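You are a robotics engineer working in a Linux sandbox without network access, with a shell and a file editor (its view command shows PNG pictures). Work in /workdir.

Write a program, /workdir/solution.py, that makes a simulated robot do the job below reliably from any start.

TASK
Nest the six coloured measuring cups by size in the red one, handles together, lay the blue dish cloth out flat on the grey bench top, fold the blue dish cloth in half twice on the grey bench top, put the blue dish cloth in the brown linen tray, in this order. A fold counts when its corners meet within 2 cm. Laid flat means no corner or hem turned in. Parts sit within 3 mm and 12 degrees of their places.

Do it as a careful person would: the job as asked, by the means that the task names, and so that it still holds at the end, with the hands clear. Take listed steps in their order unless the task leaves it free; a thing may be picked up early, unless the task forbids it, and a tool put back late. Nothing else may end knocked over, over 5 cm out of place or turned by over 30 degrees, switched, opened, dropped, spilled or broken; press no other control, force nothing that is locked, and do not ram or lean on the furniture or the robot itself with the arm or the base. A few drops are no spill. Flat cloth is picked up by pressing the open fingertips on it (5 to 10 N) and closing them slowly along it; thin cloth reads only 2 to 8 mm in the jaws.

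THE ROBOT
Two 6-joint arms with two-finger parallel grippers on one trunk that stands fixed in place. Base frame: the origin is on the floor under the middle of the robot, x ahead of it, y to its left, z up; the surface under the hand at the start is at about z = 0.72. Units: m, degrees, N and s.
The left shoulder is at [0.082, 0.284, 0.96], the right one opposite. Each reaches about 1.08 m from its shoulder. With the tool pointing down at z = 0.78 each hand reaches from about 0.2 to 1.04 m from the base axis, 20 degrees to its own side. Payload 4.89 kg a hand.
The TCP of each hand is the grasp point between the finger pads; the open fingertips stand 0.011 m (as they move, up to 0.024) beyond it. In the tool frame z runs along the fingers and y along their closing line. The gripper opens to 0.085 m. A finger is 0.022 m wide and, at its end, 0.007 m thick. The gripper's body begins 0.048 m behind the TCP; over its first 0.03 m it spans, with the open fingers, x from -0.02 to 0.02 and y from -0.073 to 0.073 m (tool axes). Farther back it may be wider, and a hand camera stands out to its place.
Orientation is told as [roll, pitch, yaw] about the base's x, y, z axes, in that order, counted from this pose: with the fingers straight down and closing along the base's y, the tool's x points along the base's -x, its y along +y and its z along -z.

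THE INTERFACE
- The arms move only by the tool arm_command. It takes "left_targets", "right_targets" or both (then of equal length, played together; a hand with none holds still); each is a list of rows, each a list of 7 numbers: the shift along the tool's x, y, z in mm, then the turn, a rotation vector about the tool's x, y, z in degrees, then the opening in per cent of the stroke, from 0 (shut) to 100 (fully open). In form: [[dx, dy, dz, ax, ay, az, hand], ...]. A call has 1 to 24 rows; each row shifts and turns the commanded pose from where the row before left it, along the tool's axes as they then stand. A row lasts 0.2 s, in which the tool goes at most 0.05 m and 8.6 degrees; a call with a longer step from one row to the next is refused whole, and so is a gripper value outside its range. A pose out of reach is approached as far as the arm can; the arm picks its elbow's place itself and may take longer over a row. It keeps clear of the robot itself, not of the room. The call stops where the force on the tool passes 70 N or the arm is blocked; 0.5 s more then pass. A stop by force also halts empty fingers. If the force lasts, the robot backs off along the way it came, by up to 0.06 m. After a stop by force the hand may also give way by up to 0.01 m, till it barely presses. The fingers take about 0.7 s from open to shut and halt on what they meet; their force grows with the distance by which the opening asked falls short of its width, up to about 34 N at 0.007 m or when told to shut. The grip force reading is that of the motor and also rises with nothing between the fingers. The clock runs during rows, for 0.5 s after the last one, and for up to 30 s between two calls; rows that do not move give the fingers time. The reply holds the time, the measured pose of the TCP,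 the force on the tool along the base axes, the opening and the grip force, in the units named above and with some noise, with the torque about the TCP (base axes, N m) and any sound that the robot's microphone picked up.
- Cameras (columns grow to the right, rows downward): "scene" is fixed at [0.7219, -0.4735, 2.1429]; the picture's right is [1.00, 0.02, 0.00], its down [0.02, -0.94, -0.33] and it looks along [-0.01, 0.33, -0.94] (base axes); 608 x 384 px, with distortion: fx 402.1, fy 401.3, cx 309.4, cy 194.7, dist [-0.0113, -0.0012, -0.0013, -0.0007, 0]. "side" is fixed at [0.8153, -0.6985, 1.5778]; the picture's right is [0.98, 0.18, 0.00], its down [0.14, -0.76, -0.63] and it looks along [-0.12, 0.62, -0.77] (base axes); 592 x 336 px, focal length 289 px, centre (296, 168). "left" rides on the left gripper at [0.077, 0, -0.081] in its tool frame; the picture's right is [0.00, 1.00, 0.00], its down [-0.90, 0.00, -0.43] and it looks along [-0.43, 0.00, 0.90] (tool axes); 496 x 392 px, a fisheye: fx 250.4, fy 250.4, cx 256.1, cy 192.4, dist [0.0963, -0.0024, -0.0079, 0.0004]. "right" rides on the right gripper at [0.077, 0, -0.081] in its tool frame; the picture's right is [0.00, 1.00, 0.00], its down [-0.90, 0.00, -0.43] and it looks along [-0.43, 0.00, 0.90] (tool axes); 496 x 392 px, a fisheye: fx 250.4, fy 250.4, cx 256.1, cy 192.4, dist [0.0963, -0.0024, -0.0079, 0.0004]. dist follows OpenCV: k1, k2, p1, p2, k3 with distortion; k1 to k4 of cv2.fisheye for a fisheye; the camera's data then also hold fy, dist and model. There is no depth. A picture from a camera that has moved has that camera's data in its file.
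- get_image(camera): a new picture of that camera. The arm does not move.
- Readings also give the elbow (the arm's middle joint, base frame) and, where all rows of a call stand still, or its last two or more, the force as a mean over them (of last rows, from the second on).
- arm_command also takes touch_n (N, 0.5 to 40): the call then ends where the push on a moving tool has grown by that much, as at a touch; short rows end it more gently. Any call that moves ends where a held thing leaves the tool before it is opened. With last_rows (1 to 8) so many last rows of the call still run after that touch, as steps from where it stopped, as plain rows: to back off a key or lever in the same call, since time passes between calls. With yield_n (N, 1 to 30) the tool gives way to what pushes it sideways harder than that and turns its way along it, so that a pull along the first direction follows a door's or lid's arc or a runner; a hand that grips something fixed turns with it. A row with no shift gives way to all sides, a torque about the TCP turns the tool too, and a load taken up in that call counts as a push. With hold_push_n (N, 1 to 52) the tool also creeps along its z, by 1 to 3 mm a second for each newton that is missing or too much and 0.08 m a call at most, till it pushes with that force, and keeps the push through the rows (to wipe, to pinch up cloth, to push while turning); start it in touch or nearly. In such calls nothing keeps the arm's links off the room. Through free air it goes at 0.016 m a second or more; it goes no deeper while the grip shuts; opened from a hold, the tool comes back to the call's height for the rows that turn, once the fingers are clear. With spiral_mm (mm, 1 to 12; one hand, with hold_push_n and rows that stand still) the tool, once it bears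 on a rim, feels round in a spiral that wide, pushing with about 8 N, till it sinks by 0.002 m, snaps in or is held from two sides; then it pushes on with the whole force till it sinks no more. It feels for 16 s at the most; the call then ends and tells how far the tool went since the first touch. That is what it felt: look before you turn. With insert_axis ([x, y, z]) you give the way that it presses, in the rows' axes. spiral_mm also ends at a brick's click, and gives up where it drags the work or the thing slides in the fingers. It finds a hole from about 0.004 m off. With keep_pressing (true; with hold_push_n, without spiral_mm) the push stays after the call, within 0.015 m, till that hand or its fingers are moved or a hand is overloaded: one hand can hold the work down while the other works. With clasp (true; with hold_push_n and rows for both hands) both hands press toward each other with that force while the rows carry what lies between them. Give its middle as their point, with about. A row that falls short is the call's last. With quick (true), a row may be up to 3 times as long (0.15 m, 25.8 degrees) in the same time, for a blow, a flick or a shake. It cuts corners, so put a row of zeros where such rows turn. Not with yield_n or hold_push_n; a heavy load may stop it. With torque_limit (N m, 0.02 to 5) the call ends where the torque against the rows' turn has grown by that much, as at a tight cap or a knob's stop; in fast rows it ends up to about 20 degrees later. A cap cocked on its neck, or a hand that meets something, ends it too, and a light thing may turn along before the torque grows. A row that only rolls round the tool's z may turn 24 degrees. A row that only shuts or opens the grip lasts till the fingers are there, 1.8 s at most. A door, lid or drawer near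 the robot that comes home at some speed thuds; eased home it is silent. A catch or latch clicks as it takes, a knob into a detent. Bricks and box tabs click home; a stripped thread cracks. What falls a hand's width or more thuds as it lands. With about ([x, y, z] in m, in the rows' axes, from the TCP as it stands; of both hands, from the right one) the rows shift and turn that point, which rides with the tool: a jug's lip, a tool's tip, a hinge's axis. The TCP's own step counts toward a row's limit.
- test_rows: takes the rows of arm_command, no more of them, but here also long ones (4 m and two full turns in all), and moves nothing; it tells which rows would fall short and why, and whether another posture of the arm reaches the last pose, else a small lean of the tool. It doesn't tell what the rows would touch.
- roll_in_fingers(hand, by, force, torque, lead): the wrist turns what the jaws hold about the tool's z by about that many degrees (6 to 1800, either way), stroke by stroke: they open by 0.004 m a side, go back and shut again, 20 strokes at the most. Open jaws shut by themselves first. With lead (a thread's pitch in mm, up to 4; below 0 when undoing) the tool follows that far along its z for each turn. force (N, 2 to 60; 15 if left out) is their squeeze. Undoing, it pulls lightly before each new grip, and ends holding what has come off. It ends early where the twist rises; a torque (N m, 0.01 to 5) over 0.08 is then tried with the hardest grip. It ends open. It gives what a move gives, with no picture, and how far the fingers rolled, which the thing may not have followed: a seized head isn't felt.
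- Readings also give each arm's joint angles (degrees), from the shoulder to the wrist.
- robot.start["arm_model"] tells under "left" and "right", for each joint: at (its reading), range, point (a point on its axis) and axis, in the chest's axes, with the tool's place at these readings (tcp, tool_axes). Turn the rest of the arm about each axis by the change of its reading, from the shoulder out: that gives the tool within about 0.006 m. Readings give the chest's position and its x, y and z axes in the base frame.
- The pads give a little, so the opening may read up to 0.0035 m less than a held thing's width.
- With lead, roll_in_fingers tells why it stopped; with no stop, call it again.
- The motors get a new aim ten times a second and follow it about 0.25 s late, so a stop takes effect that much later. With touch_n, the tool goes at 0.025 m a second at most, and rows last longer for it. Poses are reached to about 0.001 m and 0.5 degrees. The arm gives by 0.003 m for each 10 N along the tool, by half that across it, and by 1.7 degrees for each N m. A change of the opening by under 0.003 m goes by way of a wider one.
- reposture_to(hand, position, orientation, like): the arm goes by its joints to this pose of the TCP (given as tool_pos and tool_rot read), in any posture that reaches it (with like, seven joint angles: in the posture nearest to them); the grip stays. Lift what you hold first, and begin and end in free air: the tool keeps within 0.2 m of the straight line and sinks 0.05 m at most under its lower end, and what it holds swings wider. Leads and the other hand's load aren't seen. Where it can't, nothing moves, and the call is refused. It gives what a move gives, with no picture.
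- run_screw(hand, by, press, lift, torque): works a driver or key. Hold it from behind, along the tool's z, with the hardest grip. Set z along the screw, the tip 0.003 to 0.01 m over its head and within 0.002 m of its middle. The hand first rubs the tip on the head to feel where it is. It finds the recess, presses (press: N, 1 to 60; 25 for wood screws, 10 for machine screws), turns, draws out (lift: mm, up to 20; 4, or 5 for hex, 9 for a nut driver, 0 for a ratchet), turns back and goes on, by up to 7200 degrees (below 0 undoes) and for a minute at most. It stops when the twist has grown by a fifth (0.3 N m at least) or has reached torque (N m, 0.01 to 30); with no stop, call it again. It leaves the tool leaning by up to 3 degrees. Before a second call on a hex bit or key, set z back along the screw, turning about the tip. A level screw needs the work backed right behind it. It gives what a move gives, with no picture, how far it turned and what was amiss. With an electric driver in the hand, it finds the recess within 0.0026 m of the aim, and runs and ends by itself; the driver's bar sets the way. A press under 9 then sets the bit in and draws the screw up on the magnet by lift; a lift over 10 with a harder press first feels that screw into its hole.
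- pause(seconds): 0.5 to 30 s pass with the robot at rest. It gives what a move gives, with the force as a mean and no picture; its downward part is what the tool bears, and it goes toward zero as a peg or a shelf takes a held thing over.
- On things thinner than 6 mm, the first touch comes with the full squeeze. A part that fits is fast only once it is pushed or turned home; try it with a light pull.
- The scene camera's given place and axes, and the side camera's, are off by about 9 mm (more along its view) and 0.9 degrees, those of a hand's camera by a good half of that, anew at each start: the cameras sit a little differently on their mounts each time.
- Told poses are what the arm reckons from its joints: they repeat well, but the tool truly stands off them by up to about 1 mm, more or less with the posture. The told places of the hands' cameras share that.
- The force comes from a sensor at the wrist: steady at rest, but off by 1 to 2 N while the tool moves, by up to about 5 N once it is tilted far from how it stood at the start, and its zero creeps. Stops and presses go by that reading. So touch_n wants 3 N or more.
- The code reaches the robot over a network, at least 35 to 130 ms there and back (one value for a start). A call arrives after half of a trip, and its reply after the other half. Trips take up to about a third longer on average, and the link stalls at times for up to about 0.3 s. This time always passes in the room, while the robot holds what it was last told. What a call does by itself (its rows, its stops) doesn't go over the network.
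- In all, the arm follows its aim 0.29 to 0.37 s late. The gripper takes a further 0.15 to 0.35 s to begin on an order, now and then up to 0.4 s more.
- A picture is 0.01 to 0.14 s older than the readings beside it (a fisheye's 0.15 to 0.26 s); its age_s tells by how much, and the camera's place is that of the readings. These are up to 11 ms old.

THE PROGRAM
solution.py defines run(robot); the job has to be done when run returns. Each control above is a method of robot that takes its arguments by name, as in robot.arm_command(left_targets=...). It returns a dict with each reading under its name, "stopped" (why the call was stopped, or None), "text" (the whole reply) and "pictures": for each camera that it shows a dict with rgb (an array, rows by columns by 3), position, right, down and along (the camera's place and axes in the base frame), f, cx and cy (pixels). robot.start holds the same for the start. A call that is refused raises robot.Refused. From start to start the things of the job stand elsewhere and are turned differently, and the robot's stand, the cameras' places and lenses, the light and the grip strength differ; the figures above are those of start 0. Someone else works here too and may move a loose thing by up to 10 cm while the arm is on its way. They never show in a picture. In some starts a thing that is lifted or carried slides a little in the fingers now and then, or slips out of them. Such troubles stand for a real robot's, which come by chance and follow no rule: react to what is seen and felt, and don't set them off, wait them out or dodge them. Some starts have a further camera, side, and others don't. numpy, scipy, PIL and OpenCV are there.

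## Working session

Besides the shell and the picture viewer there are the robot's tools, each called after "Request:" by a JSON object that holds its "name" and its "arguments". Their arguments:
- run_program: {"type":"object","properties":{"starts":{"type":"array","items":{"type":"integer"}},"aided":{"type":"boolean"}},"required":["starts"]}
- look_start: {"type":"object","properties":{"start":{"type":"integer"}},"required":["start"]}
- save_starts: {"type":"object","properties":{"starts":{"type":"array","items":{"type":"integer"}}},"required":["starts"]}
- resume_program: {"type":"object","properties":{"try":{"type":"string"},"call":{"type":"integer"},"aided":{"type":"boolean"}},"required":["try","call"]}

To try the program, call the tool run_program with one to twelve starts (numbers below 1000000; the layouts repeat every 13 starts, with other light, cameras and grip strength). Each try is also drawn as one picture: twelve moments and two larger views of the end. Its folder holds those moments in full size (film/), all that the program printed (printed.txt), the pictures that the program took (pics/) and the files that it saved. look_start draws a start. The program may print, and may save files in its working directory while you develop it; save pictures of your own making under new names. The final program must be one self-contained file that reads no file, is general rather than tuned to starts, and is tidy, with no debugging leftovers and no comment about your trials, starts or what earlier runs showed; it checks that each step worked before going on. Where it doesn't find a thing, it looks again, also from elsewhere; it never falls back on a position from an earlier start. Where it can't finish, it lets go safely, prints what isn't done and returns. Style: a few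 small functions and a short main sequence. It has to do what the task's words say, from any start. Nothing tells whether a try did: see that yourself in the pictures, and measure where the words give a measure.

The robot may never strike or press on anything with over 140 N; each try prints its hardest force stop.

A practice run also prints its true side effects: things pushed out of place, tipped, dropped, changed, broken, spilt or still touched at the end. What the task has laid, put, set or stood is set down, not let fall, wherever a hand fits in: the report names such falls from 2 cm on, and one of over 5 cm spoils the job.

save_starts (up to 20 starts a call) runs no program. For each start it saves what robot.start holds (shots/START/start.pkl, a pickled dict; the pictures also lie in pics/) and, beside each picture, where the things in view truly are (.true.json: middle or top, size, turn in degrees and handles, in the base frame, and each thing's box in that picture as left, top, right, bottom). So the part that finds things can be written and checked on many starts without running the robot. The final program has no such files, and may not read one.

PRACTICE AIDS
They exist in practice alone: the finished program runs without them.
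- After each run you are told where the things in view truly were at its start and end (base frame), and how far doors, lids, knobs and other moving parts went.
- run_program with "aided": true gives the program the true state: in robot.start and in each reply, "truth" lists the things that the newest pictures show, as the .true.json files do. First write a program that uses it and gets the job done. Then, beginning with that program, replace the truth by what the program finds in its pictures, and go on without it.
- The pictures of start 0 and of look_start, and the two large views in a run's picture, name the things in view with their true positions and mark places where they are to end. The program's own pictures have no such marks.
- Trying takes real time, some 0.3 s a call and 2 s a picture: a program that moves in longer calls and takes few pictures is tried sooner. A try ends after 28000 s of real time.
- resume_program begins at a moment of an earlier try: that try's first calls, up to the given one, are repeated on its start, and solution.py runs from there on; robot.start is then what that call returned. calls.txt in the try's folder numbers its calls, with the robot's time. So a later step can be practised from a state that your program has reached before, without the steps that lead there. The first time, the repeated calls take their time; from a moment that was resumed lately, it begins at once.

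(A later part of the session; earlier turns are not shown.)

```bash
cd /workdir; cat src/fold.py
```

```text
Box = namedtuple("Box", "middle yaw depth width filled")
LEAN = 40                              # of the hands when they bite a hem and when they lay it down
OVERHANG, TAB = 0.027, 0.022           # how far a hem is slid over the bench's edge, and how deep the jaws take it
FOLDED = 0.158                         # the cloth's length once it is folded in half
TRAIL = 0.13                           # a folded cloth that is towed turns about a point this far behind the hand


def outline_box(top, near=0.0):
    """The least rectangle round the cloth: its depth lies along the heading yaw, which is within 45 degrees of near."""
    yaw = near + wrap(4 * (cv2.minAreaRect(top.body[:, :2].astype(np.float32))[2] - near)) / 4
    spots = top.body @ turn(UP, yaw)
    low, high = np.percentile(spots, [0.1, 99.9], axis=0)
    depth, width, _ = high - low + CELL
    return Box(turn(UP, yaw) @ (low + high) / 2, yaw, depth, width, top.area / (depth * width))


def moved(corners, start, by, end):
    """The corners once the cloth has been turned that far about the point start, and that has been slid to end."""
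    return [c._replace(pos=turn(UP, by) @ level(c.pos - start) + end, hems=c.hems @ turn(UP, -by)) for c in corners]


def end_of(corners):
    """The middle and the yaw of an end of the cloth, by its left and right corner or, once folded, by its right one."""
    if len(corners) == 2:
        return (corners[0].pos + corners[1].pos) / 2, bearing(corners[0].pos - corners[1].pos) - 90
    yaw = wrap(4 * bearing(corners[0].hems[0])) / 4
    return corners[0].pos + FOLDED / 2 * heading(yaw + 90), yaw


def slide(rig, points):
    """Presses on the cloth at the first waypoint and slides it through the others."""
    come_down(rig, points[0])
    rig.move({h: STILL * 7 + [(p[h][0] + 0.006 * UP, *p[h][1:]) for p in points[1:]] + STILL for h in points[0]},
             step=0.011, spin=5, hold_push_n=7)
    rig.move({h: [shifted(rig, h, 0.1 * UP)] for h in points[0]})


def slide_folded(rig, places):
    """Slides the folded cloth with the right hand through these places and yaws of its middle."""
    slide(rig, [{"right": reached("right", level(middle) + (BENCH_Z + 0.004) * UP, down(yaw), STROKE)} for middle, yaw in places])


def jaws_first(path):
    """The same waypoints, a row each, with the openings asked one row earlier: the fingers follow later than the arm."""
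    return [(*now[:2], coming[2]) for now, coming in zip(path[:1] + path, path + path[-1:])] + STILL * 2


def bite(rig, hem, yaw, span, facing, lean, hands=HANDS, deeper=0.0):
    """Lifts the overhanging hem on the lower fingers, so that it lies along their pads, and shuts the jaws on it."""
    def at(depth, height, gap=0.08):
        across = np.cos(np.radians(lean)) * heading(yaw) + np.sin(np.radians(lean)) * UP
        return pair(level(hem) + depth * heading(yaw) + (BENCH_Z + height) * UP + gap / 2 * across, yaw, span, facing, lean, gap)

    rig.move(together([at(0.05, 0.18), at(-0.016, 0.06), *[at(-0.016, -0.029)] * 2], hands))
    rig.move(together([at(0.012 + deeper, -0.029)], hands), step=0.008)
    path = [at(deeper + np.interp(gap, [0.028, 0.06], [0.024, 0.012]), np.interp(gap, [0.028, 0.08], [0.014, -0.029]), gap)
            for gap in np.linspace(0.08, 0, 21)]
    rig.move({h: jaws_first(points) for h, points in together(path, hands).items()})
    tabs(rig, 'shut', hands)
    return holding(rig) == list(hands)


def slip_out(rig, back):
    """Opens the leaning hands with their lower fingers kept in place, and draws them out from under the cloth."""
    paths = {}
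    for h in holding(rig):
        across = rig.rot(h)[:, 1] * np.sign(rig.rot(h)[2, 1])
        paths[h] = jaws_first([(rig.pos(h) + gap / 2 * across, None, gap) for gap in np.linspace(0.005, 0.04, 8)])
        paths[h] += [shifted(rig, h, 0.02 * across + shift) for shift in (back, 1.2 * back + 0.09 * UP)]
    rig.move(paths, step=0.012)


def hang_over(rig, bench, near, far, span, facing):
    """Slides the cloth till its near end overhangs the bench's edge; gives the near and the far corners there."""
    for _ in range(4):
        near = [see_corner(rig, bench, corner)[0] for corner in near]
        seen(near, 'near')
        if None in near:
            break
        (middle, yaw), goal = end_of(near), bench.at(bench.edge - OVERHANG)
        if all(abs(c.pos[0] - goal[0]) < 0.005 for c in near) and abs(yaw) < 4:
            return near, far
        turn_in(rig, middle + 0.06 * heading(yaw), yaw, facing, 0.0)
        slide(rig, [pair(point + 0.06 * heading(way), way, span - 0.01, facing) for point, way in ((middle, yaw), (goal, 0))])
        near, far = moved(near, middle, -yaw, goal), moved(far, middle, -yaw, goal)
    raise Spoilt("the cloth can't be brought over the bench's edge")


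def fold(rig, bench, near, far, span, facing, tag):
    """Lays the cloth's near end, with its near corners, on the far corners; gives the corners where they then lie."""
    near, far = hang_over(rig, bench, near, far, span, facing)
    middle, yaw = end_of(near)
    turn_in(rig, middle + 0.1 * heading(0), 0, facing, 0.065)
    path = [(0.07, 0.06, 25), (0.1, 0.16, 0), *[(0.18, 0.15, -22)] * 3]
    if not (bite(rig, middle, yaw, span, facing, P["lean"]) and not phase(rig, 'bit' + tag, 0, 'left')
            and carry(rig, [pair(middle + x * heading(yaw) + height * UP, yaw, span, facing, lean) for x, height, lean in path], 0.02)):
        raise Spoilt("the cloth's end isn't in both hands")
    far = [closer_corner(rig.view(hand), corner._replace(pos=corner.pos - 0.015 * heading(yaw)))
           for hand, corner in zip(HANDS[-len(far):], far)]
    seen(far, 'far')
    if None in far:
        raise Spoilt("the far corners don't show")
    middle, yaw = end_of(far)
    path = [(0.1, 0.125, -30), (0.05, 0.085, -LEAN), (0.015, 0.045, -LEAN), *[(0, 0.011, -LEAN)] * 3]
    if not carry(rig, [pair(middle - (x + TAB + 0.002) * heading(yaw) + height * UP, yaw, span, facing, lean)
                       for x, height, lean in path], 0.012):
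        raise Spoilt("the cloth has slipped from a hand")
    phase(rig, 'laid' + tag, 0, 'left')
    slip_out(rig, 0.04 * heading(yaw) + 0.01 * UP)
    laid = [see_corner(rig, bench, corner)[0] for corner in far]
    seen(laid, 'laid'); phase(rig, 'fold' + tag)
    if None in laid or max(np.linalg.norm(a.pos - b.pos) for a, b in zip(laid, far)) > 0.016:
        raise Spoilt("the corners of a fold don't meet")
    return laid


def folded_box(rig, bench, aim, width, near=0.0):
    """The outline of the cloth, which has to be that of a tidy fold of this width."""
    top = see_cloth(rig, bench, aim)
    box = outline_box(top, near)
    boxed(top, box, 'box')
    if not (-0.022 < box.depth - FOLDED < 0.03 and -0.022 < box.width - width < 0.025 and box.filled > 0.85):
        raise Spoilt("the folded cloth is out of shape")
    return box


def fold_twice(rig, bench, ring):
    """Folds the flat cloth in half, turns it, and folds it in half again; gives its outline's box."""
    set_order(ring)
    ring = sorted(ring, key=lambda corner: corner.pos[0])
    near, far = (sorted(end, key=lambda corner: -corner.pos[1]) for end in (ring[:2], ring[2:]))
    corners = fold(rig, bench, near, far, 0.293, IN, '1')
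    strip = folded_box(rig, bench, bench.at(bench.edge + 0.2), SIDE)
    middle, yaw = end_of(corners)
    middle, goal = middle - FOLDED / 2 * heading(yaw), bench.at(bench.edge + SIDE / 2 - OVERHANG)
    slide_folded(rig, [(middle, yaw), (bench.at(middle[0]), yaw), (bench.at(middle[0]), -90), (goal, -90)])
    far, near = moved(corners, middle, -90 - yaw, goal)
    fold(rig, bench, [near], [far], 0.118, OUT, '2')
    return folded_box(rig, bench, bench.at(bench.edge + 0.2), FOLDED)


def towing_path(bench, lip):
    """The places and headings of the hand that tows the folded cloth from the bench's edge into the tray."""
    start = level(lip) + TRAIL * heading(0)
    way = bearing(bench.tray.middle - start)
    way += wrap(4 * (bench.tray.yaw - way)) / 4
    end = level(bench.tray.middle) + (P['end'] - TRAIL) * heading(way)
    chord = end - 0.11 * heading(way) - start
    bend = wrap(way - bearing(chord))
    first = way - 2 * bend
    pivots = [(start, yaw) for yaw in np.arange(-180, first, 10)]
    pivots += [(start + turn(UP, bend * (t - 1)) @ chord * t * np.sinc(bend * t / 180) / np.sinc(bend / 180), first + 2 * bend * t)
               for t in np.linspace(0, 1, 16)]
    pivots += [(end - back * heading(way), way) for back in (0.085, 0.06, 0.035, 0.015, 0, 0)]
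    return [(point + TRAIL * heading(yaw), yaw) for point, yaw in pivots]


def put_in_tray(rig, bench, square):
    """Slides the folded cloth's crease over the bench's edge, bites it there and tows the cloth into the tray."""
    goal = np.array([bench.edge - 0.042 + square.depth / 2, bench.board[1] - 0.145, BENCH_Z])
    slide_folded(rig, [(square.middle, square.yaw), (goal, 0)])
    square = folded_box(rig, bench, goal, FOLDED)
    phase(rig, 'staged')
    lip = square.middle - square.depth / 2 * heading(0)
    rig.move({"right": [pair(lip + 0.25 * UP + 0.1 * heading(0), 0, 0, IN, gap=0.065)["right"]]})
    if not bite(rig, lip, 0, 0, IN, 40, ["right"], 0.01):
        raise Spoilt("the folded cloth isn't in the hand")
    phase(rig, 'taken', 0, 'right')
    path, points = towing_path(bench, lip + 0.034 * heading(0)), []
    for place, yaw in path:
        to_go = np.linalg.norm(place - path[-1][0])
        to_tray = np.abs((place - bench.tray.middle) @ turn(UP, bench.tray.yaw))[:2].max() - TRAY_SIDE / 2
        height = min(np.interp(to_tray, [0.04, 0.13], [0.07, 0.01]), np.interp(to_go, [0, 0.015, 0.06, 0.1], [0.015, 0.022, 0.05, 0.07]) + (to_go > 0.1))
        points.append(pair(place + (BENCH_Z + height) * UP, yaw + 180, 0, IN, 30))
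    for k in range(0, len(points), 8):
        if not carry(rig, points[k:k + 8], 0.012, ["right"]):
            raise Spoilt("the folded cloth has slipped from the hand")
        phase(rig, 'tow', path[min(k + 7, len(path) - 1)][1] + 180, 'right')
    way = path[-1][1]
    slip_out(rig, 0.022 * heading(way) + 0.035 * UP)
    square = folded_box(rig, bench, bench.tray.middle, FOLDED, way)
    phase(rig, 'tray', way + 180); say('INTRAY', (square.middle - bench.tray.middle) @ turn(UP, way), square.yaw - way)
```

```bash
cd /workdir; cat src/cloth_do.py
```

```text
# A pinch: where the fingers meet, the way from the outer to the inner finger, the gap to start from and, for a
# pinch that closes along a hem, the way that the cloth lies. A hold is two pinches with the cloth's length between.
Grip = namedtuple("Grip", "pos inward gap body")
Hold = namedtuple("Hold", "grips length worth hem")
ALONG, OUT, IN = 0, 1, -1              # two hands close along their line, or across it with the cameras out or in
CORNER_GAP, HEM_GAP = 0.05, 0.044
P = dict(a=0.012, b=0.012, gap=0.042, force=7, rows=8, taut=0.015, wider=0.004, rforce=6, inset=0.029, end=0.04, lean=30)


def tip_pose(place, rot, gap):
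    """The TCP's position with the fingertips' lowest edge at a place."""
    return place + 0.011 * abs(rot[2, 0]) * UP - tip_reach(gap) * rot[:, 2]


def reached(hand, place, rot, gap):
    """The waypoint that has the fingertips at a place, leaning forward as far as the arm needs."""
    for angle in range(0, 61, 2):
        tilted = turn([0, 1, 0], -angle) @ rot
        if stretch(hand, tip_pose(place, tilted, gap), tilted) < FULL_STRETCH:
            break
    return tip_pose(place, tilted, gap), tilted, gap


def pair(middle, yaw, span, facing, lean=0.0, gap=0.0):
    """A waypoint for each hand, with the fingertips that far apart on a line across the heading yaw."""
    ahead, side = heading(yaw), heading(yaw + 90)
    splay = np.clip((0.22 - span) * 155, 0, 18) * abs(facing) * (span > 0)
    return {h: reached(h, middle + OUTWARD[h] * span / 2 * side,
                       turn(side, -lean) @ turn(ahead, -OUTWARD[h] * splay) @ down(yaw - 90 * OUTWARD[h] * facing), gap)
            for h in HANDS}


def swing(start, yaw, end, span, facing, lean=0.0, gap=0.0):
    """The waypoints that take a pair from start, where it is turned by yaw, to end, where it is square to the bench."""
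    return [pair(start + (end - start) * t, yaw * (1 - t), span, facing, lean * t * t, gap)
            for t in np.linspace(0, 1, 3 + int(abs(yaw) / 12))]


def together(points, hands=HANDS):
    return {h: [p[h] for p in points] for h in hands}


def holding(rig):
    """The hands that are shut on something as thin as the cloth."""
    return [h for h in HANDS if rig.gap[h] < 0.001 and 0.0006 < rig.width(h) < 0.012]


def shifted(rig, hand, shift):
    """The waypoint that far from where a hand is, leaned as far as the arm needs."""
    pos = rig.pos(hand) + shift
    return pos, leaned(hand, pos, rig.rot(hand)), None


def carry(rig, points, step, hands=HANDS):
    """Takes the cloth through these waypoints; tells whether the hands still have it."""
    return not rig.move(together(points, hands), step=step) and holding(rig) == list(hands)


def let_go(rig):
    """Opens the fingers and takes both hands up."""
    rig.move({h: [(None, None, HEM_GAP), *STILL, shifted(rig, h, 0.09 * UP)] for h in HANDS}, step=0.03)


def corner_grip(corner, hem):
    along, body = corner.hems[hem], corner.hems[1 - hem]
    return Grip(corner.pos + (P['a'] + P['gap']) * along + P['b'] * body, along, P['gap'], body)


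def edge_grip(place, inward):
    return Grip(place + P['inset'] * inward, inward, HEM_GAP, None)


def start_of(grip):
    """Where a pinch begins: a corner is drawn in towards the inner finger, which stays in place."""
    return grip.pos - grip.inward * grip.gap / 2 * (grip.body is not None)


def corner_holds(corners):
    """Holds on two corners that are the ends of one hem."""
    for (a, b), hem in itertools.product(itertools.combinations(corners, 2), (0, 1)):
        way, span = unit(b.pos - a.pos), np.linalg.norm(b.pos - a.pos)
        if (0.27 < span < SIDE + 0.015 and min(a.hems[hem] @ way, -b.hems[hem] @ way) > 0.8
                and a.hems[1 - hem] @ b.hems[1 - hem] > 0.5 and (a.kind == b.kind) == (hem == 0)):
            yield Hold((corner_grip(a, hem), corner_grip(b, hem)), SIDE - 2 * (P['a'] + P['gap']) + P['taut'],
                       4 + 10 * (min(a.fit, 0.95) + min(b.fit, 0.95) - 1.9) + 25 * min(span - 0.315, 0), None)


def hem_holds(top, corners):
    """Holds on a corner and on a place farther along one of its hems."""
    for corner, hem in itertools.product(corners, (0, 1)):
        first = edge_grip(corner.pos + (P['inset'] - 0.015) * corner.hems[hem], corner.hems[1 - hem])
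        for length, spot in trace_hem(top, corner, hem):
            yield Hold((first, edge_grip(spot.pos, spot.hems[1 - hem])), min(length - 0.02, 0.28),
                       1.2 + 6 * np.linalg.norm(spot.pos - corner.pos) + 14 * min(corner.fit - 0.95, 0), hem)


def tip_holds(top, corners):
    """Holds on two places where the outline sticks out."""
    tips = [(edge_grip(place, inward), 1.05 - bluntness) for place, inward, bluntness in find_tips(top)]
    tips += [(edge_grip(c.pos, unit(c.hems.sum(axis=0))), c.fit) for c in corners]
    for (a, first), (b, second) in itertools.combinations(tips, 2):
        span = np.linalg.norm(a.pos - b.pos)
        yield Hold((a, b), 0.28, (first + second) / 2 + 3 * min(span, 0.24) - 4 * max(span - SIDE, 0), None)


def pinch_axes(hand, grip, yaw, bench):
    """The tool axes near a yaw with which a hand can make this pinch, the most upright first."""
    rot = down(yaw + wrap(2 * (bearing(grip.inward) + 90 - yaw)) / 2)
    for lean in (0, 8, -8, 16, -16, 24, -24):
        tilted = turn(grip.inward, lean) @ rot
        pos = tip_pose(start_of(grip), tilted, grip.gap)
        if reaches(hand, pos + 0.04 * UP, tilted) and bench.room(pos, tilted, grip.gap) > 0:
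            yield abs(lean), (pos, tilted, grip.gap)


def plan_pinches(grips, yaw, facing, bench):
    """The poses from which both hands make their pinches, or None if they can't."""
    options = [list(pinch_axes(h, grips[h], yaw - 60 * OUTWARD[h] * facing, bench)) for h in HANDS]
    for left, right in sorted(itertools.product(*options), key=lambda both: both[0][0] + both[1][0]):
        poses = {"left": left[1], "right": right[1]}
        if room_between(poses) > 0.004:
            return poses


Plan = namedtuple("Plan", "hold grips poses middle yaw span facing away")


def choose_plan(holds, bench, missed=(), last_hem=None, flip=False):
    """The most promising hold that the arms can take, rather not on the last hem or where pinches have missed."""
    ways = []
    for hold in holds:
        for left, right in itertools.permutations(hold.grips):
            yaw = wrap(bearing(left.pos - right.pos) - 90)
            behind = (left.inward + right.inward if left.body is None else left.body) @ heading(yaw) < 0
            again = (sum(np.linalg.norm(grip.pos - place) < 0.025 for grip in hold.grips for place in missed)
                     + (hold.hem is not None and hold.hem == last_hem))
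            if abs(yaw) < 110 and np.linalg.norm(left.pos - right.pos) > 0.12 and not (flip and behind):
                ways.append((hold.worth + 0.3 * behind - abs(yaw) / 500 - 0.4 * again, hold, left, right, yaw, behind))
    for _, hold, left, right, yaw, behind in sorted(ways, key=lambda way: -way[0]):
        grips, facing = {"left": left, "right": right}, OUT if left.body is None else ALONG
        middle, span = (left.pos + right.pos) / 2, min(np.linalg.norm(left.pos - right.pos), hold.length)
        poses = plan_pinches(grips, yaw, facing, bench)
        if poses and all(room_between(lifted) > 0 and all(reaches(h, *lifted[h][:2]) for h in HANDS)
                         for lifted in swing(middle + 0.18 * UP, yaw, bench.at(middle[0], 0.3), span, facing)):
            return Plan(hold, grips, poses, middle, yaw, span, facing, behind or facing == OUT)


def come_down(rig, poses):
    """Brings the open fingertips from above to just over these poses."""
    high = {h: (pos + 0.12 * UP, leaned(h, pos + 0.12 * UP, rot), gap) for h, (pos, rot, gap) in poses.items()}
    rig.move(together([high, *[{h: (pos + z * UP, rot, gap) for h, (pos, rot, gap) in poses.items()} for z in (0.04, 0.006)]], poses))


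def pinch(rig, shifts, force=7):
    """Presses the open fingertips on the cloth and closes them, shifting each hand that far; tells whether all caught it."""
    n = P['rows']
    rig.move({h: STILL * 3 + [(rig.pos(h) + shift * np.clip((i - 1) / n, 0, 1), None, rig.gap[h] * max(1 - i / n, 0))
                              for i in range(1, n + 2)] + STILL * 2 for h, shift in shifts.items()}, hold_push_n=force)
    say('pinch', {h: (rig.width(h), round(rig.pos(h)[2], 4)) for h in shifts}, rig.now['time_s'], rig.now['stopped'])
    REC['w'] = [rig.width(h) for h in HANDS]
    if holding(rig) == list(shifts):
        pressed = {h: [(rig.pos(h) + 0.004 * UP, None, None)] for h in shifts}
        rig.move({h: [shifted(rig, h, 0.05 * UP)] + STILL for h in shifts}, step=0.02)
        REC['w2'] = [rig.width(h) for h in HANDS]
        if holding(rig) == list(shifts):
            return True
        rig.move(pressed)
    return False


def turn_in(rig, middle, yaw, facing, gap):
    """Takes both hands high over a place, and turns them there like a pair with that yaw."""
    over = middle + 0.2 * UP
    rig.move(together(swing(over, yaw, over + 0.05 * UP, 0.3, facing, gap=gap)[::-1]))


def pull_taut(rig, span, most):
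    """Parts the hands until the cloth between them is taut; gives their distance."""
    if span < most - 0.005:
        before = rig.pos("left")[1] - rig.pos("right")[1]
        stopped = rig.move({h: [(rig.pos(h) + [0, OUTWARD[h] * (most - span) / 2, 0], None, None)] for h in HANDS},
                           step=0.003, touch_n=3)
        span += rig.pos("left")[1] - rig.pos("right")[1] - before - 0.012 * bool(stopped)
        say('taut', span, stopped)
    return span


def spread_open(rig):
    """Opens the pinches while pressing lightly, so that the outer fingers smooth the corners out."""
    gap, side = P['gap'] + P['wider'], unit(level(rig.pos("left") - rig.pos("right")))
    rig.move({h: STILL * 2 + [(rig.pos(h) + side * OUTWARD[h] * gap / 2 * min((i - 1) / 6, 1), None, gap * min(i / 6, 1))
                              for i in range(1, 8)] for h in HANDS}, hold_push_n=P['rforce'])
    rig.move({h: [shifted(rig, h, 0.09 * UP)] for h in HANDS})


def laying_path(plan, edge):
    """The x and height of the hands on the way from where the cloth hangs free to where it lies."""
    if plan.facing != ALONG:
        return [(edge + 0.08, 0.42), (edge - 0.05, 0.42), (edge - 0.05, 0.25), (edge + 0.12, 0.13), (edge + 0.39, 0.02)]
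    if plan.away:
        far = max(edge + 0.335, 0.84)
        return [(edge + 0.05, 0.37), (edge - 0.04, 0.36), (edge - 0.04, 0.27), (edge + 0.12, 0.19), (far - 0.06, 0.05), (far, 0.006)]
    near = max(edge + 0.03, 0.5)
    return [(near + 0.38, 0.37), (near + 0.38, 0.34), (near + 0.08, 0.08), (near, 0.006)]


def haul(rig, bench):
    """Lets the cloth hang from the hand that has it, draws it out along the lane and lets it go."""
    for _ in range(3):
        if hands := holding(rig):
            rig.move({h: [shifted(rig, h, 0.1 * UP)] + ([] if h in hands else [(PARK[h], down(), HEM_GAP)]) for h in HANDS})
            span = np.linalg.norm(rig.pos("left") - rig.pos("right")) * (len(hands) - 1)
            path = ((0.06, 0.46), (0.2, 0.2), (0.46, 0.02))
            if carry(rig, [pair(bench.at(bench.edge + x, height), 0, span, OUT) for x, height in path], 0.04, hands):
                break
    let_go(rig)


def lay(rig, bench, plan):
    """Spans the pinched cloth between the hands, lets it hang and lays it along the lane; tells whether they kept it."""
    aside = (0.28 - plan.hold.length) / 2 * plan.facing * (1 if plan.grips["left"] is plan.hold.grips[0] else -1)
    path = [bench.at(*point) + [0, aside, 0] for point in laying_path(plan, bench.edge)]
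    if not carry(rig, swing(plan.middle + 0.18 * UP, plan.yaw, path[0], plan.span - 0.005, plan.facing), 0.04):
        return False
    span = pull_taut(rig, plan.span - 0.005, plan.hold.length)
    return holding(rig) == list(HANDS) and carry(rig, [pair(point, 0, span, plan.facing) for point in path[1:]], 0.035)


def open_further(rig, bench, plan):
    """Carries out a plan; gives the places where pinches missed and those where the cloth was let go."""
    turn_in(rig, plan.middle, plan.yaw, plan.facing, HEM_GAP)
    come_down(rig, plan.poses)
    if pinch(rig, {h: grip.pos - start_of(grip) for h, grip in plan.grips.items()}) and not lay(rig, bench, plan):
        haul(rig, bench)
        return [], []
    missed = [grip.pos for h, grip in plan.grips.items() if h not in holding(rig)]
    released = [level(rig.pos(h) + 0.024 * rig.rot(h)[:, 2]) + BENCH_Z * UP for h in HANDS if not missed]
    REC['done'] = not missed
    spread_open(rig) if plan.facing == ALONG else let_go(rig)
    return missed, released


def fetch(rig, bench, top, missed):
    """Takes the cloth with one hand, by a tip or else by its middle, and hauls it into the lane; gives where that missed."""
    middle = top.body[np.linalg.norm(top.body - top.body.mean(axis=0), axis=1).argmin()]
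    grips = [edge_grip(place, inward) for place, inward, _ in find_tips(top)] + [Grip(middle, heading(yaw), 0.07, None) for yaw in (0, 90)]
    grips.sort(key=lambda grip: sum(np.linalg.norm(grip.pos - place) < 0.025 for place in missed))
    for grip, hand in itertools.product(grips, HANDS[::-1]):
        for _, pose in pinch_axes(hand, grip, -60 * OUTWARD[hand], bench):
            rig.move({h: [(PARK[h], down(), HEM_GAP)] for h in HANDS})
            come_down(rig, {hand: pose})
            caught = pinch(rig, {hand: np.zeros(3)})
            say('FETCH', hand, grip.pos, caught)
            haul(rig, bench)
            return [] if caught else [grip.pos]
    raise Stuck("the cloth lies where no hand gets at it")


def open_ring(top, corners):
    """The four corners, in their order round the cloth, if it lies about open; else None."""
    if len(corners) >= 4 and top.area > 0.935 * SIDE ** 2:
        middle = np.mean([corner.pos for corner in corners[:4]], axis=0)
        ring = sorted(corners[:4], key=lambda corner: bearing(corner.pos - middle))
        if shortest_side(ring)[0] > SIDE - 0.036:
            return ring


def shortest_side(ring):
    return min(((np.linalg.norm(a.pos - b.pos), a, b) for a, b in zip(ring, ring[1:] + ring)), key=lambda side: side[0])


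def sweep(rig, bench, corner):
    """Brushes outward just over a corner with shut fingers, which turns back a tip that lies curled on top."""
    inward, hand = unit(corner.hems.sum(axis=0)), HANDS[int(corner.pos[1] < bench.lane)]
    for _, (pos, rot, gap) in pinch_axes(hand, Grip(corner.pos, inward, 0.0, None), -45 * OUTWARD[hand], bench):
        rig.move({h: [(PARK[h], down(), None)] for h in HANDS})
        come_down(rig, {hand: (pos + 0.045 * inward, rot, gap)})
        rig.move({hand: [(pos + 0.045 * inward + 0.002 * UP, None, None), (pos + 0.002 * UP, None, None)]}, step=0.006)
        rig.move({hand: STILL * 5}, hold_push_n=5)
        return let_go(rig)


def smooth(rig, bench, length, a, b):
    """Presses on two corners and draws them apart, which takes the waves out of the hem between them."""
    grips = []
    for corner, way in ((a, unit(b.pos - a.pos)), (b, unit(a.pos - b.pos))):
        body = corner.hems[np.abs(corner.hems @ way).argmin()]
        grips.append(Grip(corner.pos + 0.018 * way + 0.016 * body, way, 0.0, body))
    if plan := choose_plan([Hold(grips, 0.3, 0, None)], bench):
        turn_in(rig, plan.middle, plan.yaw, ALONG, 0.0)
        come_down(rig, plan.poses)
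        rig.move({h: STILL * 4 + [(rig.pos(h) - (SIDE + 0.008 - length) / 2 * grip.inward, None, None)] + STILL
                  for h, grip in plan.grips.items()}, step=0.003, hold_push_n=5)
        say('smooth', length, rig.force('left'), rig.force('right'))
        let_go(rig)
        turn_in(rig, plan.middle, 0, ALONG, HEM_GAP)


def touch_up(rig, bench, ring):
    """Looks closely at the corners, sweeps curled tips and smooths short hems; gives the corners and the tucked ones."""
    swept, smoothed = [], 0
    while True:
        looks = [see_corner(rig, bench, corner) for corner in ring]
        looks = [(spot or corner, notch) for (spot, notch), corner in zip(looks, ring)]
        ring = [corner for corner, _ in looks]
        closed(rig, looks)
        curled = [i for i, (_, notch) in enumerate(looks) if notch > 0.0052 and i not in swept]
        tucked = [corner.pos for corner, notch in looks if notch > 0.0082]
        if not curled and (tucked or smoothed == 3 or shortest_side(ring)[0] > SIDE - 0.009):
            return ring, tucked
        for i in curled:
            sweep(rig, bench, ring[i])
            swept.append(i)
        if not curled:
            smooth(rig, bench, *shortest_side(ring))
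            smoothed += 1


def lay_flat(rig, bench):
    """Hangs and lays the cloth, by ever better holds, till it lies flat; gives its corners."""
    missed, released, hem = [], [], None
    for _ in range(20):
        top = see_cloth(rig, bench, bench.at(bench.edge + 0.22))
        corners, tucked, plan = find_corners(top), [], None
        record(rig, top, corners)
        if ring := open_ring(top, corners):
            shown(top, corners, None, 'open')
            ring, tucked = touch_up(rig, bench, ring)
            if not tucked and shortest_side(ring)[0] > SIDE - 0.012:
                return ring
            top = see_cloth(rig, bench, top.body.mean(axis=0))
            corners = find_corners(top)
        # A hem that has just been let go of may lie rolled over, and its fold then looks like the hem itself.
        corners = [c._replace(fit=c.fit - 0.05 * any(np.linalg.norm(c.pos - p) < 0.1 for p in released)) for c in corners]
        holds = list(hem_holds(top, corners))
        if tucked:                     # a tip under the cloth can be swept once the cloth is turned over
            plan = choose_plan([h for h in holds if all(np.linalg.norm(g.pos - tucked[0]) > 0.25 for g in h.grips)], bench, flip=True)
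        plan = plan or choose_plan([*corner_holds(corners), *holds, *tip_holds(top, corners)], bench, missed, hem)
        shown(top, corners, plan, 'p')
        failed, released = open_further(rig, bench, plan) if plan else (fetch(rig, bench, top, missed), [])
        plan and recorded(plan)
        missed, hem = (missed + failed, hem) if failed else ([], plan and plan.hold.hem)
    raise Stuck("the cloth isn't laid flat")
```

```bash
cd /workdir; cat src/cloth_see.py src/bench.py src/eyes.py
```

```text
SIDE = 0.333                           # the cloth's side
PERIOD, WHITE_HEM = 0.0393, 0.01       # of its stripes; the one along a hem is white, the opposite one blue
CELL = 0.002                           # grain of the top views
HEM_STEP = 0.015
Spot = namedtuple("Spot", "pos hems kind fit")         # on the cloth's outline; hems: along the stripes, then across them


def stripes(across):
    """How blue the cloth is at this distance from the hem that has a blue stripe."""
    return np.clip((0.0128 - np.abs((across + 0.0042 + PERIOD / 2) % PERIOD - PERIOD / 2)) / 0.004 + 0.5, 0, 1)


def blueness(rgb):
    """From 0 to 1 for each pixel: how much it has the blue of the cloth."""
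    logs = np.log(rgb.astype(np.float32) + 6)
    logs -= np.median(logs[::4, ::4].reshape(-1, 3) - logs[::4, ::4, 1].reshape(-1, 1), axis=0)
    tint = np.minimum(logs[..., 2] - logs[..., 0], 3.0 * (logs[..., 1] - logs[..., 0]))
    return np.clip((cv2.GaussianBlur(tint, (0, 0), 0.5) - 0.15) / 0.42, 0, 1)


def disc(radius):
    size = 2 * int(round(radius / CELL)) + 1
    return cv2.getStructuringElement(cv2.MORPH_ELLIPSE, (size, size))


class TopView:
    """The cloth as seen from straight above, on a grid round a point of the bench."""

    def __init__(self, view, middle, reach=0.32):
        count = int(reach / CELL)
        self.origin = np.asarray(middle, float) - [count * CELL, count * CELL, 0]
        self.points = self.place(np.stack(np.mgrid[:2 * count + 1, :2 * count + 1], -1))
        blue = view.sample(self.points, blueness(view.rgb))
        solid = cv2.morphologyEx((blue > 0.6).astype(np.uint8), cv2.MORPH_OPEN, np.ones((2, 2), np.uint8))
        labels, count = ndimage.label(cv2.morphologyEx(solid, cv2.MORPH_CLOSE, disc(0.014)))
        sizes = np.bincount(labels.ravel(), minlength=2)[1:]
        self.mask = ndimage.binary_fill_holes(labels == 1 + sizes.argmax())
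        self.blue = blue * cv2.dilate(self.mask.astype(np.uint8), disc(0.024))
        self.soft = cv2.GaussianBlur(self.blue, (0, 0), 0.6)
        self.area = self.mask.sum() * CELL ** 2
        self.body = self.points[self.mask]

    def place(self, cells):
        cells = np.asarray(cells, float)
        return self.origin + np.concatenate([cells * CELL, np.zeros_like(cells[..., :1])], -1)

    def at(self, points, image):
        return value_at(image, (np.asarray(points) - self.origin)[..., 1::-1] / CELL)


def weave(along, across, kind):
    """How blue the flat cloth is at these distances from the two hems of a corner."""
    inside = ramp(np.minimum(along, SIDE - along), 0.004) * ramp(np.minimum(across, SIDE - across), 0.004)
    return inside * stripes(SIDE - across if kind else across)


def corner_window(along, across):
    near = (np.minimum(along, across) > -0.028) & (np.maximum(along, across) < 0.075) & (along + across < 0.095)
    return near * (0.4 + (np.hypot(along, across) < 0.04))


def fit_patch(top, spot, run, window):
    """Fits a spot that lies this far along and across the stripes from its corner; a fit of 1 is perfect."""
    along, across = np.meshgrid(*[np.arange(-0.027, 0.075, CELL)] * 2)
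    weight = window(along, across)
    along, across, weight = (v[weight > 0] for v in (along, across, weight))
    blue = weave(along + run[0], across + run[1], spot.kind)

    def misfit(x):
        first, second = spot.hems @ turn(UP, -np.degrees(x[2]))
        return top.at(spot.pos + level(x) + along[:, None] * first + across[:, None] * second, top.soft) - blue

    x, left = solve(misfit, np.zeros(3), 0.5, (np.zeros(3), np.array([150.0, 150.0, 1.0])), rounds=6)
    return Spot(spot.pos + level(x), spot.hems @ turn(UP, -np.degrees(x[2])), spot.kind,
                1 - np.average(left ** 2, weights=weight) / 0.25)


def trace_hem(top, corner, hem):
    """Follows one hem from a corner for as long as it lies open on the bench; gives (length, spot) pairs."""
    def window(*offsets):
        return (np.abs(offsets[hem]) < 0.02) * (np.abs(offsets[1 - hem] - 0.014) < 0.03)

    spot, trace, misses = corner, [], 0
    for length in np.arange(HEM_STEP, SIDE - 0.01, HEM_STEP):
        ahead = spot._replace(pos=spot.pos + HEM_STEP * spot.hems[hem])
        spot = fit_patch(top, ahead, np.eye(2)[hem] * length, window)
        if spot.fit > 0.84 and spot.hems[hem] @ ahead.hems[hem] > 0.96:
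            trace.append((length, spot))
            misses = 0
        elif (misses := misses + 1) > 2:
            break
        else:
            spot = ahead
    return trace


def find_corners(top, least=0.8):
    """The corners that lie open on the bench, best first."""
    rows, cols = np.nonzero(top.mask)
    padded = np.pad(top.blue, 60)[rows.min():rows.max() + 121, cols.min():cols.max() + 121][::2, ::2]
    offsets = np.stack(np.mgrid[-22:23, -22:23], -1) * 2 * CELL
    scores, guesses = [], []
    for angle, kind, side in itertools.product(range(0, 360, 6), (0, 1), (90, -90)):
        hems = np.array([heading(angle), heading(angle + side)])
        along, across = np.moveaxis(offsets @ hems[:, :2].T, 2, 0)
        blue, weight = weave(along, across, kind).astype(np.float32), corner_window(along, across).astype(np.float32)
        error = (cv2.matchTemplate(padded ** 2, weight, cv2.TM_CCORR) + np.sum(weight * blue ** 2)
                 - 2 * cv2.matchTemplate(padded, weight * blue, cv2.TM_CCORR))
        scores.append(1 - error / weight.sum() / 0.25)
        guesses.append((hems, kind, 0))
    best, which = np.max(scores, axis=0), np.argmax(scores, axis=0)
    peaks = np.argwhere((best == ndimage.maximum_filter(best, 9)) & (best > least - 0.15))
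    rough = [Spot(top.place(2 * cell + [rows.min() - 16, cols.min() - 16]), *guesses[which[tuple(cell)]]) for cell in peaks]
    corners = []
    for corner in sorted((fit_patch(top, spot, (0, 0), corner_window) for spot in rough), key=lambda c: -c.fit):
        if corner.fit > least and all(np.linalg.norm(corner.pos - c.pos) > 0.05 for c in corners):
            corners.append(corner)
    return corners


def find_tips(top):
    """The points where the cloth's outline sticks out, as (place, direction into the cloth, bluntness)."""
    outline = max(cv2.findContours(top.mask.astype(np.uint8), cv2.RETR_EXTERNAL, cv2.CHAIN_APPROX_NONE)[0], key=len)
    cells = outline[:, 0, ::-1]
    window = disc(0.05).astype(np.float32)
    cover = cv2.filter2D(top.mask.astype(np.float32), -1, window / window.sum())[cells[:, 0], cells[:, 1]]
    tips = []
    for i in np.argsort(cover):
        place = top.place(cells[i])
        if cover[i] < 0.52 and all(np.linalg.norm(place - tip[0]) > 0.06 for tip in tips):
            near = top.body[np.linalg.norm(top.body - place, axis=1) < 0.055]
            tips.append((place, unit(near.mean(axis=0) - place), cover[i]))
    return tips


def closer_corner(view, corner):
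    """A corner as a close look shows it, or None."""
    def window(along, across):
        return (np.minimum(along, across) > -0.01) * (np.maximum(along, across) < 0.055) * (np.maximum(along, across) > 0.02)

    top = TopView(view, level(corner.pos) + (BENCH_Z + 0.002) * UP, 0.12)
    for spot in find_corners(top, 0.72) if top.area > 0.002 else []:
        if np.linalg.norm(spot.pos - corner.pos) < 0.04 and np.sum(spot.hems * corner.hems) > 1.8:
            return fit_patch(top, spot, (0, 0), window)


def see_corner(rig, bench, corner):
    """A corner from close above, or None, and how deep a notch there is in the blue at its tip."""
    hand = HANDS[int(corner.pos[1] < bench.lane)]
    for distance in (0.25, 0.3):
        view = rig.look(hand, corner.pos + 0.02 * corner.hems.sum(axis=0), distance)
        if spot := closer_corner(view, corner):
            offsets = np.stack(np.meshgrid(*[np.arange(-0.006, 0.03, 0.0005)] * 2), -1)
            blue = view.sample(spot.pos + (offsets + [0, WHITE_HEM * spot.kind]) @ spot.hems, blueness(view.rgb))
            return spot, offsets.sum(axis=2).min(where=blue > 0.6, initial=0.03)
        hand = other(hand) if abs(corner.pos[1]) < 0.1 else hand
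    return None, 0.03


def see_cloth(rig, bench, aim):
    """A top view of the cloth, from over the place where it is expected or else from over where it shows."""
    detours = [bench.at(bench.edge + 0.2), bench.tray.middle, bench.at(bench.edge + 0.45), bench.cups]
    for _ in range(8):
        aim = level(aim) + (BENCH_Z + 0.001) * UP
        view = rig.look("right", aim - [0.02, 0, 0], 0.5)
        top = TopView(view, aim)
        if top.area > 0.06 * SIDE ** 2:
            middle = (top.body.min(axis=0) + top.body.max(axis=0)) / 2
            if np.linalg.norm(middle - aim) < 0.09:
                bench.update(Colours(view))
                return top
            aim = middle
        elif detours:
            aim = detours.pop(0)
    raise Stuck("the cloth is nowhere in sight")


BENCH_Z = 0.72
TRAY_SIDE, TRAY_WALL, TRAY_FLOOR = 0.22, 0.03, 0.005
BOARD_HALF, BOARD_HEIGHT = 0.17, 0.012
Tray = namedtuple("Tray", "middle yaw")


def bench_grid(xs, ys, height=0.0, cell=0.002):
    x, y = np.meshgrid(np.arange(*xs, cell), np.arange(*ys, cell), indexing="ij")
    return np.stack([x, y, np.full(x.shape, BENCH_Z + height)], axis=-1)


def find_edge(colours):
    """The x of the bench top's near edge, or None: a sharp step between two grey bands, all along the picture."""
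    grid = bench_grid((0.28, 0.68), (-0.42, 0.1))
    strips = np.log(cv2.blur(colours.view.sample(grid, colours.rgb), (15, 1)) + 1)
    grey = ndimage.minimum_filter1d(colours.view.sample(grid, (colours.vivid < 0.25).astype(np.float32)), 21, axis=0)
    bands = ndimage.median_filter(strips, (9, 1, 1))
    sharp = np.linalg.norm(strips[9:-5] - strips[5:-9], axis=2)
    lasting = np.linalg.norm(bands[14:] - bands[:-14], axis=2)
    clear = np.percentile(np.minimum(sharp, 1.2 * lasting) * grey[7:-7], 45, axis=1)
    return grid[7 + clear.argmax(), 0, 0] + 0.004 if clear.max() > 0.04 else None


def wooden_patches(colours, edge, height):
    """The brown patches on the bench, each as its points at that height."""
    grid = bench_grid((edge + 0.01, edge + 0.62), (-0.68, 0.55), height)
    brown = colours.view.sample(grid, colours.like(25, 26, 0.22).astype(np.float32)) > 0.5
    labels, count = ndimage.label(ndimage.binary_fill_holes(cv2.morphologyEx(brown.astype(np.uint8), cv2.MORPH_OPEN, np.ones((3, 3)))))
    return [grid[labels == label] for label in np.nonzero(np.bincount(labels.ravel()) > 4000)[0] if label]


def find_tray(colours, edge, limit):
    """The tray by its rim, right of y = limit, or None. The far sides count: the near ones show with their wall."""
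    for points in sorted(wooden_patches(colours, edge, TRAY_WALL), key=lambda patch: patch[:, 1].mean()):
        _, sides, angle = cv2.minAreaRect(points[:, :2].astype(np.float32))
        if points[:, 1].mean() < limit and all(-0.015 < side - TRAY_SIDE < 0.035 for side in sides):
            yaw = wrap(4 * angle) / 4
            middle = (BENCH_Z + TRAY_FLOOR) * UP
            for axis in (heading(yaw), heading(yaw + 90)):
                low, high = np.min(points @ axis), np.max(points @ axis)
                share = ramp(colours.view.pos @ axis - (low + high) / 2, 0.3)
                middle = middle + axis * (share * (low + TRAY_SIDE / 2) + (1 - share) * (high - TRAY_SIDE / 2))
            return Tray(middle, yaw)


def find_board(colours, edge, tray):
    """The middle of the board's side that faces the tray, or None."""
    for points in wooden_patches(colours, edge, 0):
        xs = np.unique(points[:, 0])
        if points[:, 1].min() > tray.middle[1] + TRAY_SIDE and xs[-1] - xs[0] > 1.8 * BOARD_HALF:
            ys = np.array([points[points[:, 0] == x, 1].min() for x in xs])
            return np.array([xs[0] + BOARD_HALF, np.percentile(ys, 25), BENCH_Z])


class Bench:
    """The bench top's near edge, the tray, and the lane for the cloth between the tray and the cups' board."""

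    def __init__(self, rig):
        self.edge = self.tray = self.board = self.nest = None
        edges = []
        for aim in ((0.47, -0.15), (0.56, -0.08), (0.51, 0.0), (0.6, -0.2), (0.45, -0.3), (0.7, -0.1)):
            colours = Colours(rig.look("right", np.array([*aim, BENCH_Z]), 0.5))
            if (edge := find_edge(colours)) and not self.edge:
                self.edge = next((known for known in edges if abs(known - edge) < 0.01), None)
                edges.append(edge)
            if self.edge and self.update(colours):
                return
        raise Stuck("the bench, its board and the tray can't be made out")

    def update(self, colours):
        """Takes over what this picture shows of the tray and the board; tells whether both are known."""
        self.tray = find_tray(colours, self.edge, 0 if self.board is None else self.board[1] - 0.1) or self.tray
        board = self.tray and find_board(colours, self.edge, self.tray)
        self.board = self.board if board is None else board
        return self.board is not None

    @property
    def cups(self):
        return self.board + [0.04, 0.2, 0.04]

    @property
    def lane(self):
        turned = np.radians(self.tray.yaw)
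        return (self.board[1] + self.tray.middle[1] + TRAY_SIDE / 2 * (np.cos(turned) + abs(np.sin(turned)))) / 2

    def at(self, x, height=0.0):
        return np.array([x, self.lane, BENCH_Z + height])

    def room(self, pos, rot, gap):
        """How clear a hand that closes at this pose is of the tray's wall, the cups and their board, and of the near edge."""
        fingers = np.vstack([finger_points(pos, rot, opening) for opening in np.linspace(0, gap, 6)])
        balls = np.r_[np.c_[fingers, np.zeros(len(fingers))], np.c_[pos + HAND_BALLS[2:, :3] @ rot.T, HAND_BALLS[2:, 3]]]
        off = np.abs((balls[:, :3] - self.tray.middle) @ turn(UP, self.tray.yaw))[:, :2].max(axis=1)
        tray = np.maximum(np.abs(off - TRAY_SIDE / 2 + 0.004) - 0.004, balls[:, 2] - BENCH_Z - TRAY_WALL)
        x, y, z = (balls[:, :3] - self.board).T
        board = np.max([np.abs(x) - BOARD_HALF, -y, z - BOARD_HEIGHT], axis=0)
        things = np.min([tray, board, cup_distance(self.nest, balls[:, :3]) - 0.005], axis=0)
        return min((things - balls[:, 3]).min(), fingers[::4, 0].min() - self.edge + 0.006)


PARK = {"left": np.array([0.52, 0.40, 1.0]), "right": np.array([0.52, -0.40, 1.0])}
SIGHT = np.array([-0.14, 0.0, 0.99])   # the middle of what a hand camera sees past its fingers, in tool axes


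def other(hand):
    return HANDS[hand == "left"]


class Rig(Arms):
    """The arms with their hand cameras."""

    def __init__(self, robot):
        super().__init__(robot)
        self.mount = {h: find_mount(robot.start["pictures"][h]) for h in HANDS}

    def view(self, hand):
        """A new picture of a hand's camera, placed by the best mount found so far."""
        picture = self.picture(hand)
        if self.mount[hand][1] > 0.22 and self.width(hand) > STROKE - 0.0003:
            self.mount[hand] = min(self.mount[hand], find_mount(picture), key=lambda found: found[1])
        view = View(picture)
        view.pos, view.axes = mounted(self.pos(hand), self.rot(hand), self.mount[hand][0])
        return view

    def look(self, hand, target, distance, yaw=0.0, park=True):
        """Looks at a point from as straight above as the arm reaches; the other hand gets out of the way."""
        axis = np.cross(unit(level(target - ARM_BASE[hand])), UP)
        roll = wrist_roll(hand, target, down(yaw))
        yaw -= np.sign(roll) * max(abs(roll) - FULL_ROLL + 20, 0)
        for lean in range(0, 50, 2):
            rot = turn(axis, lean) @ down(yaw) @ turn([0, 1, 0], 8)
            pos = target - rot @ (distance * SIGHT + CAMERA_AT)
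            if reaches(hand, pos, rot):
                break
        paths = {hand: [(pos, rot, None)] + STILL * 2}
        if park:
            paths[other(hand)] = [(PARK[other(hand)], down(), None)]
        self.move(paths)
        return self.view(hand)
```

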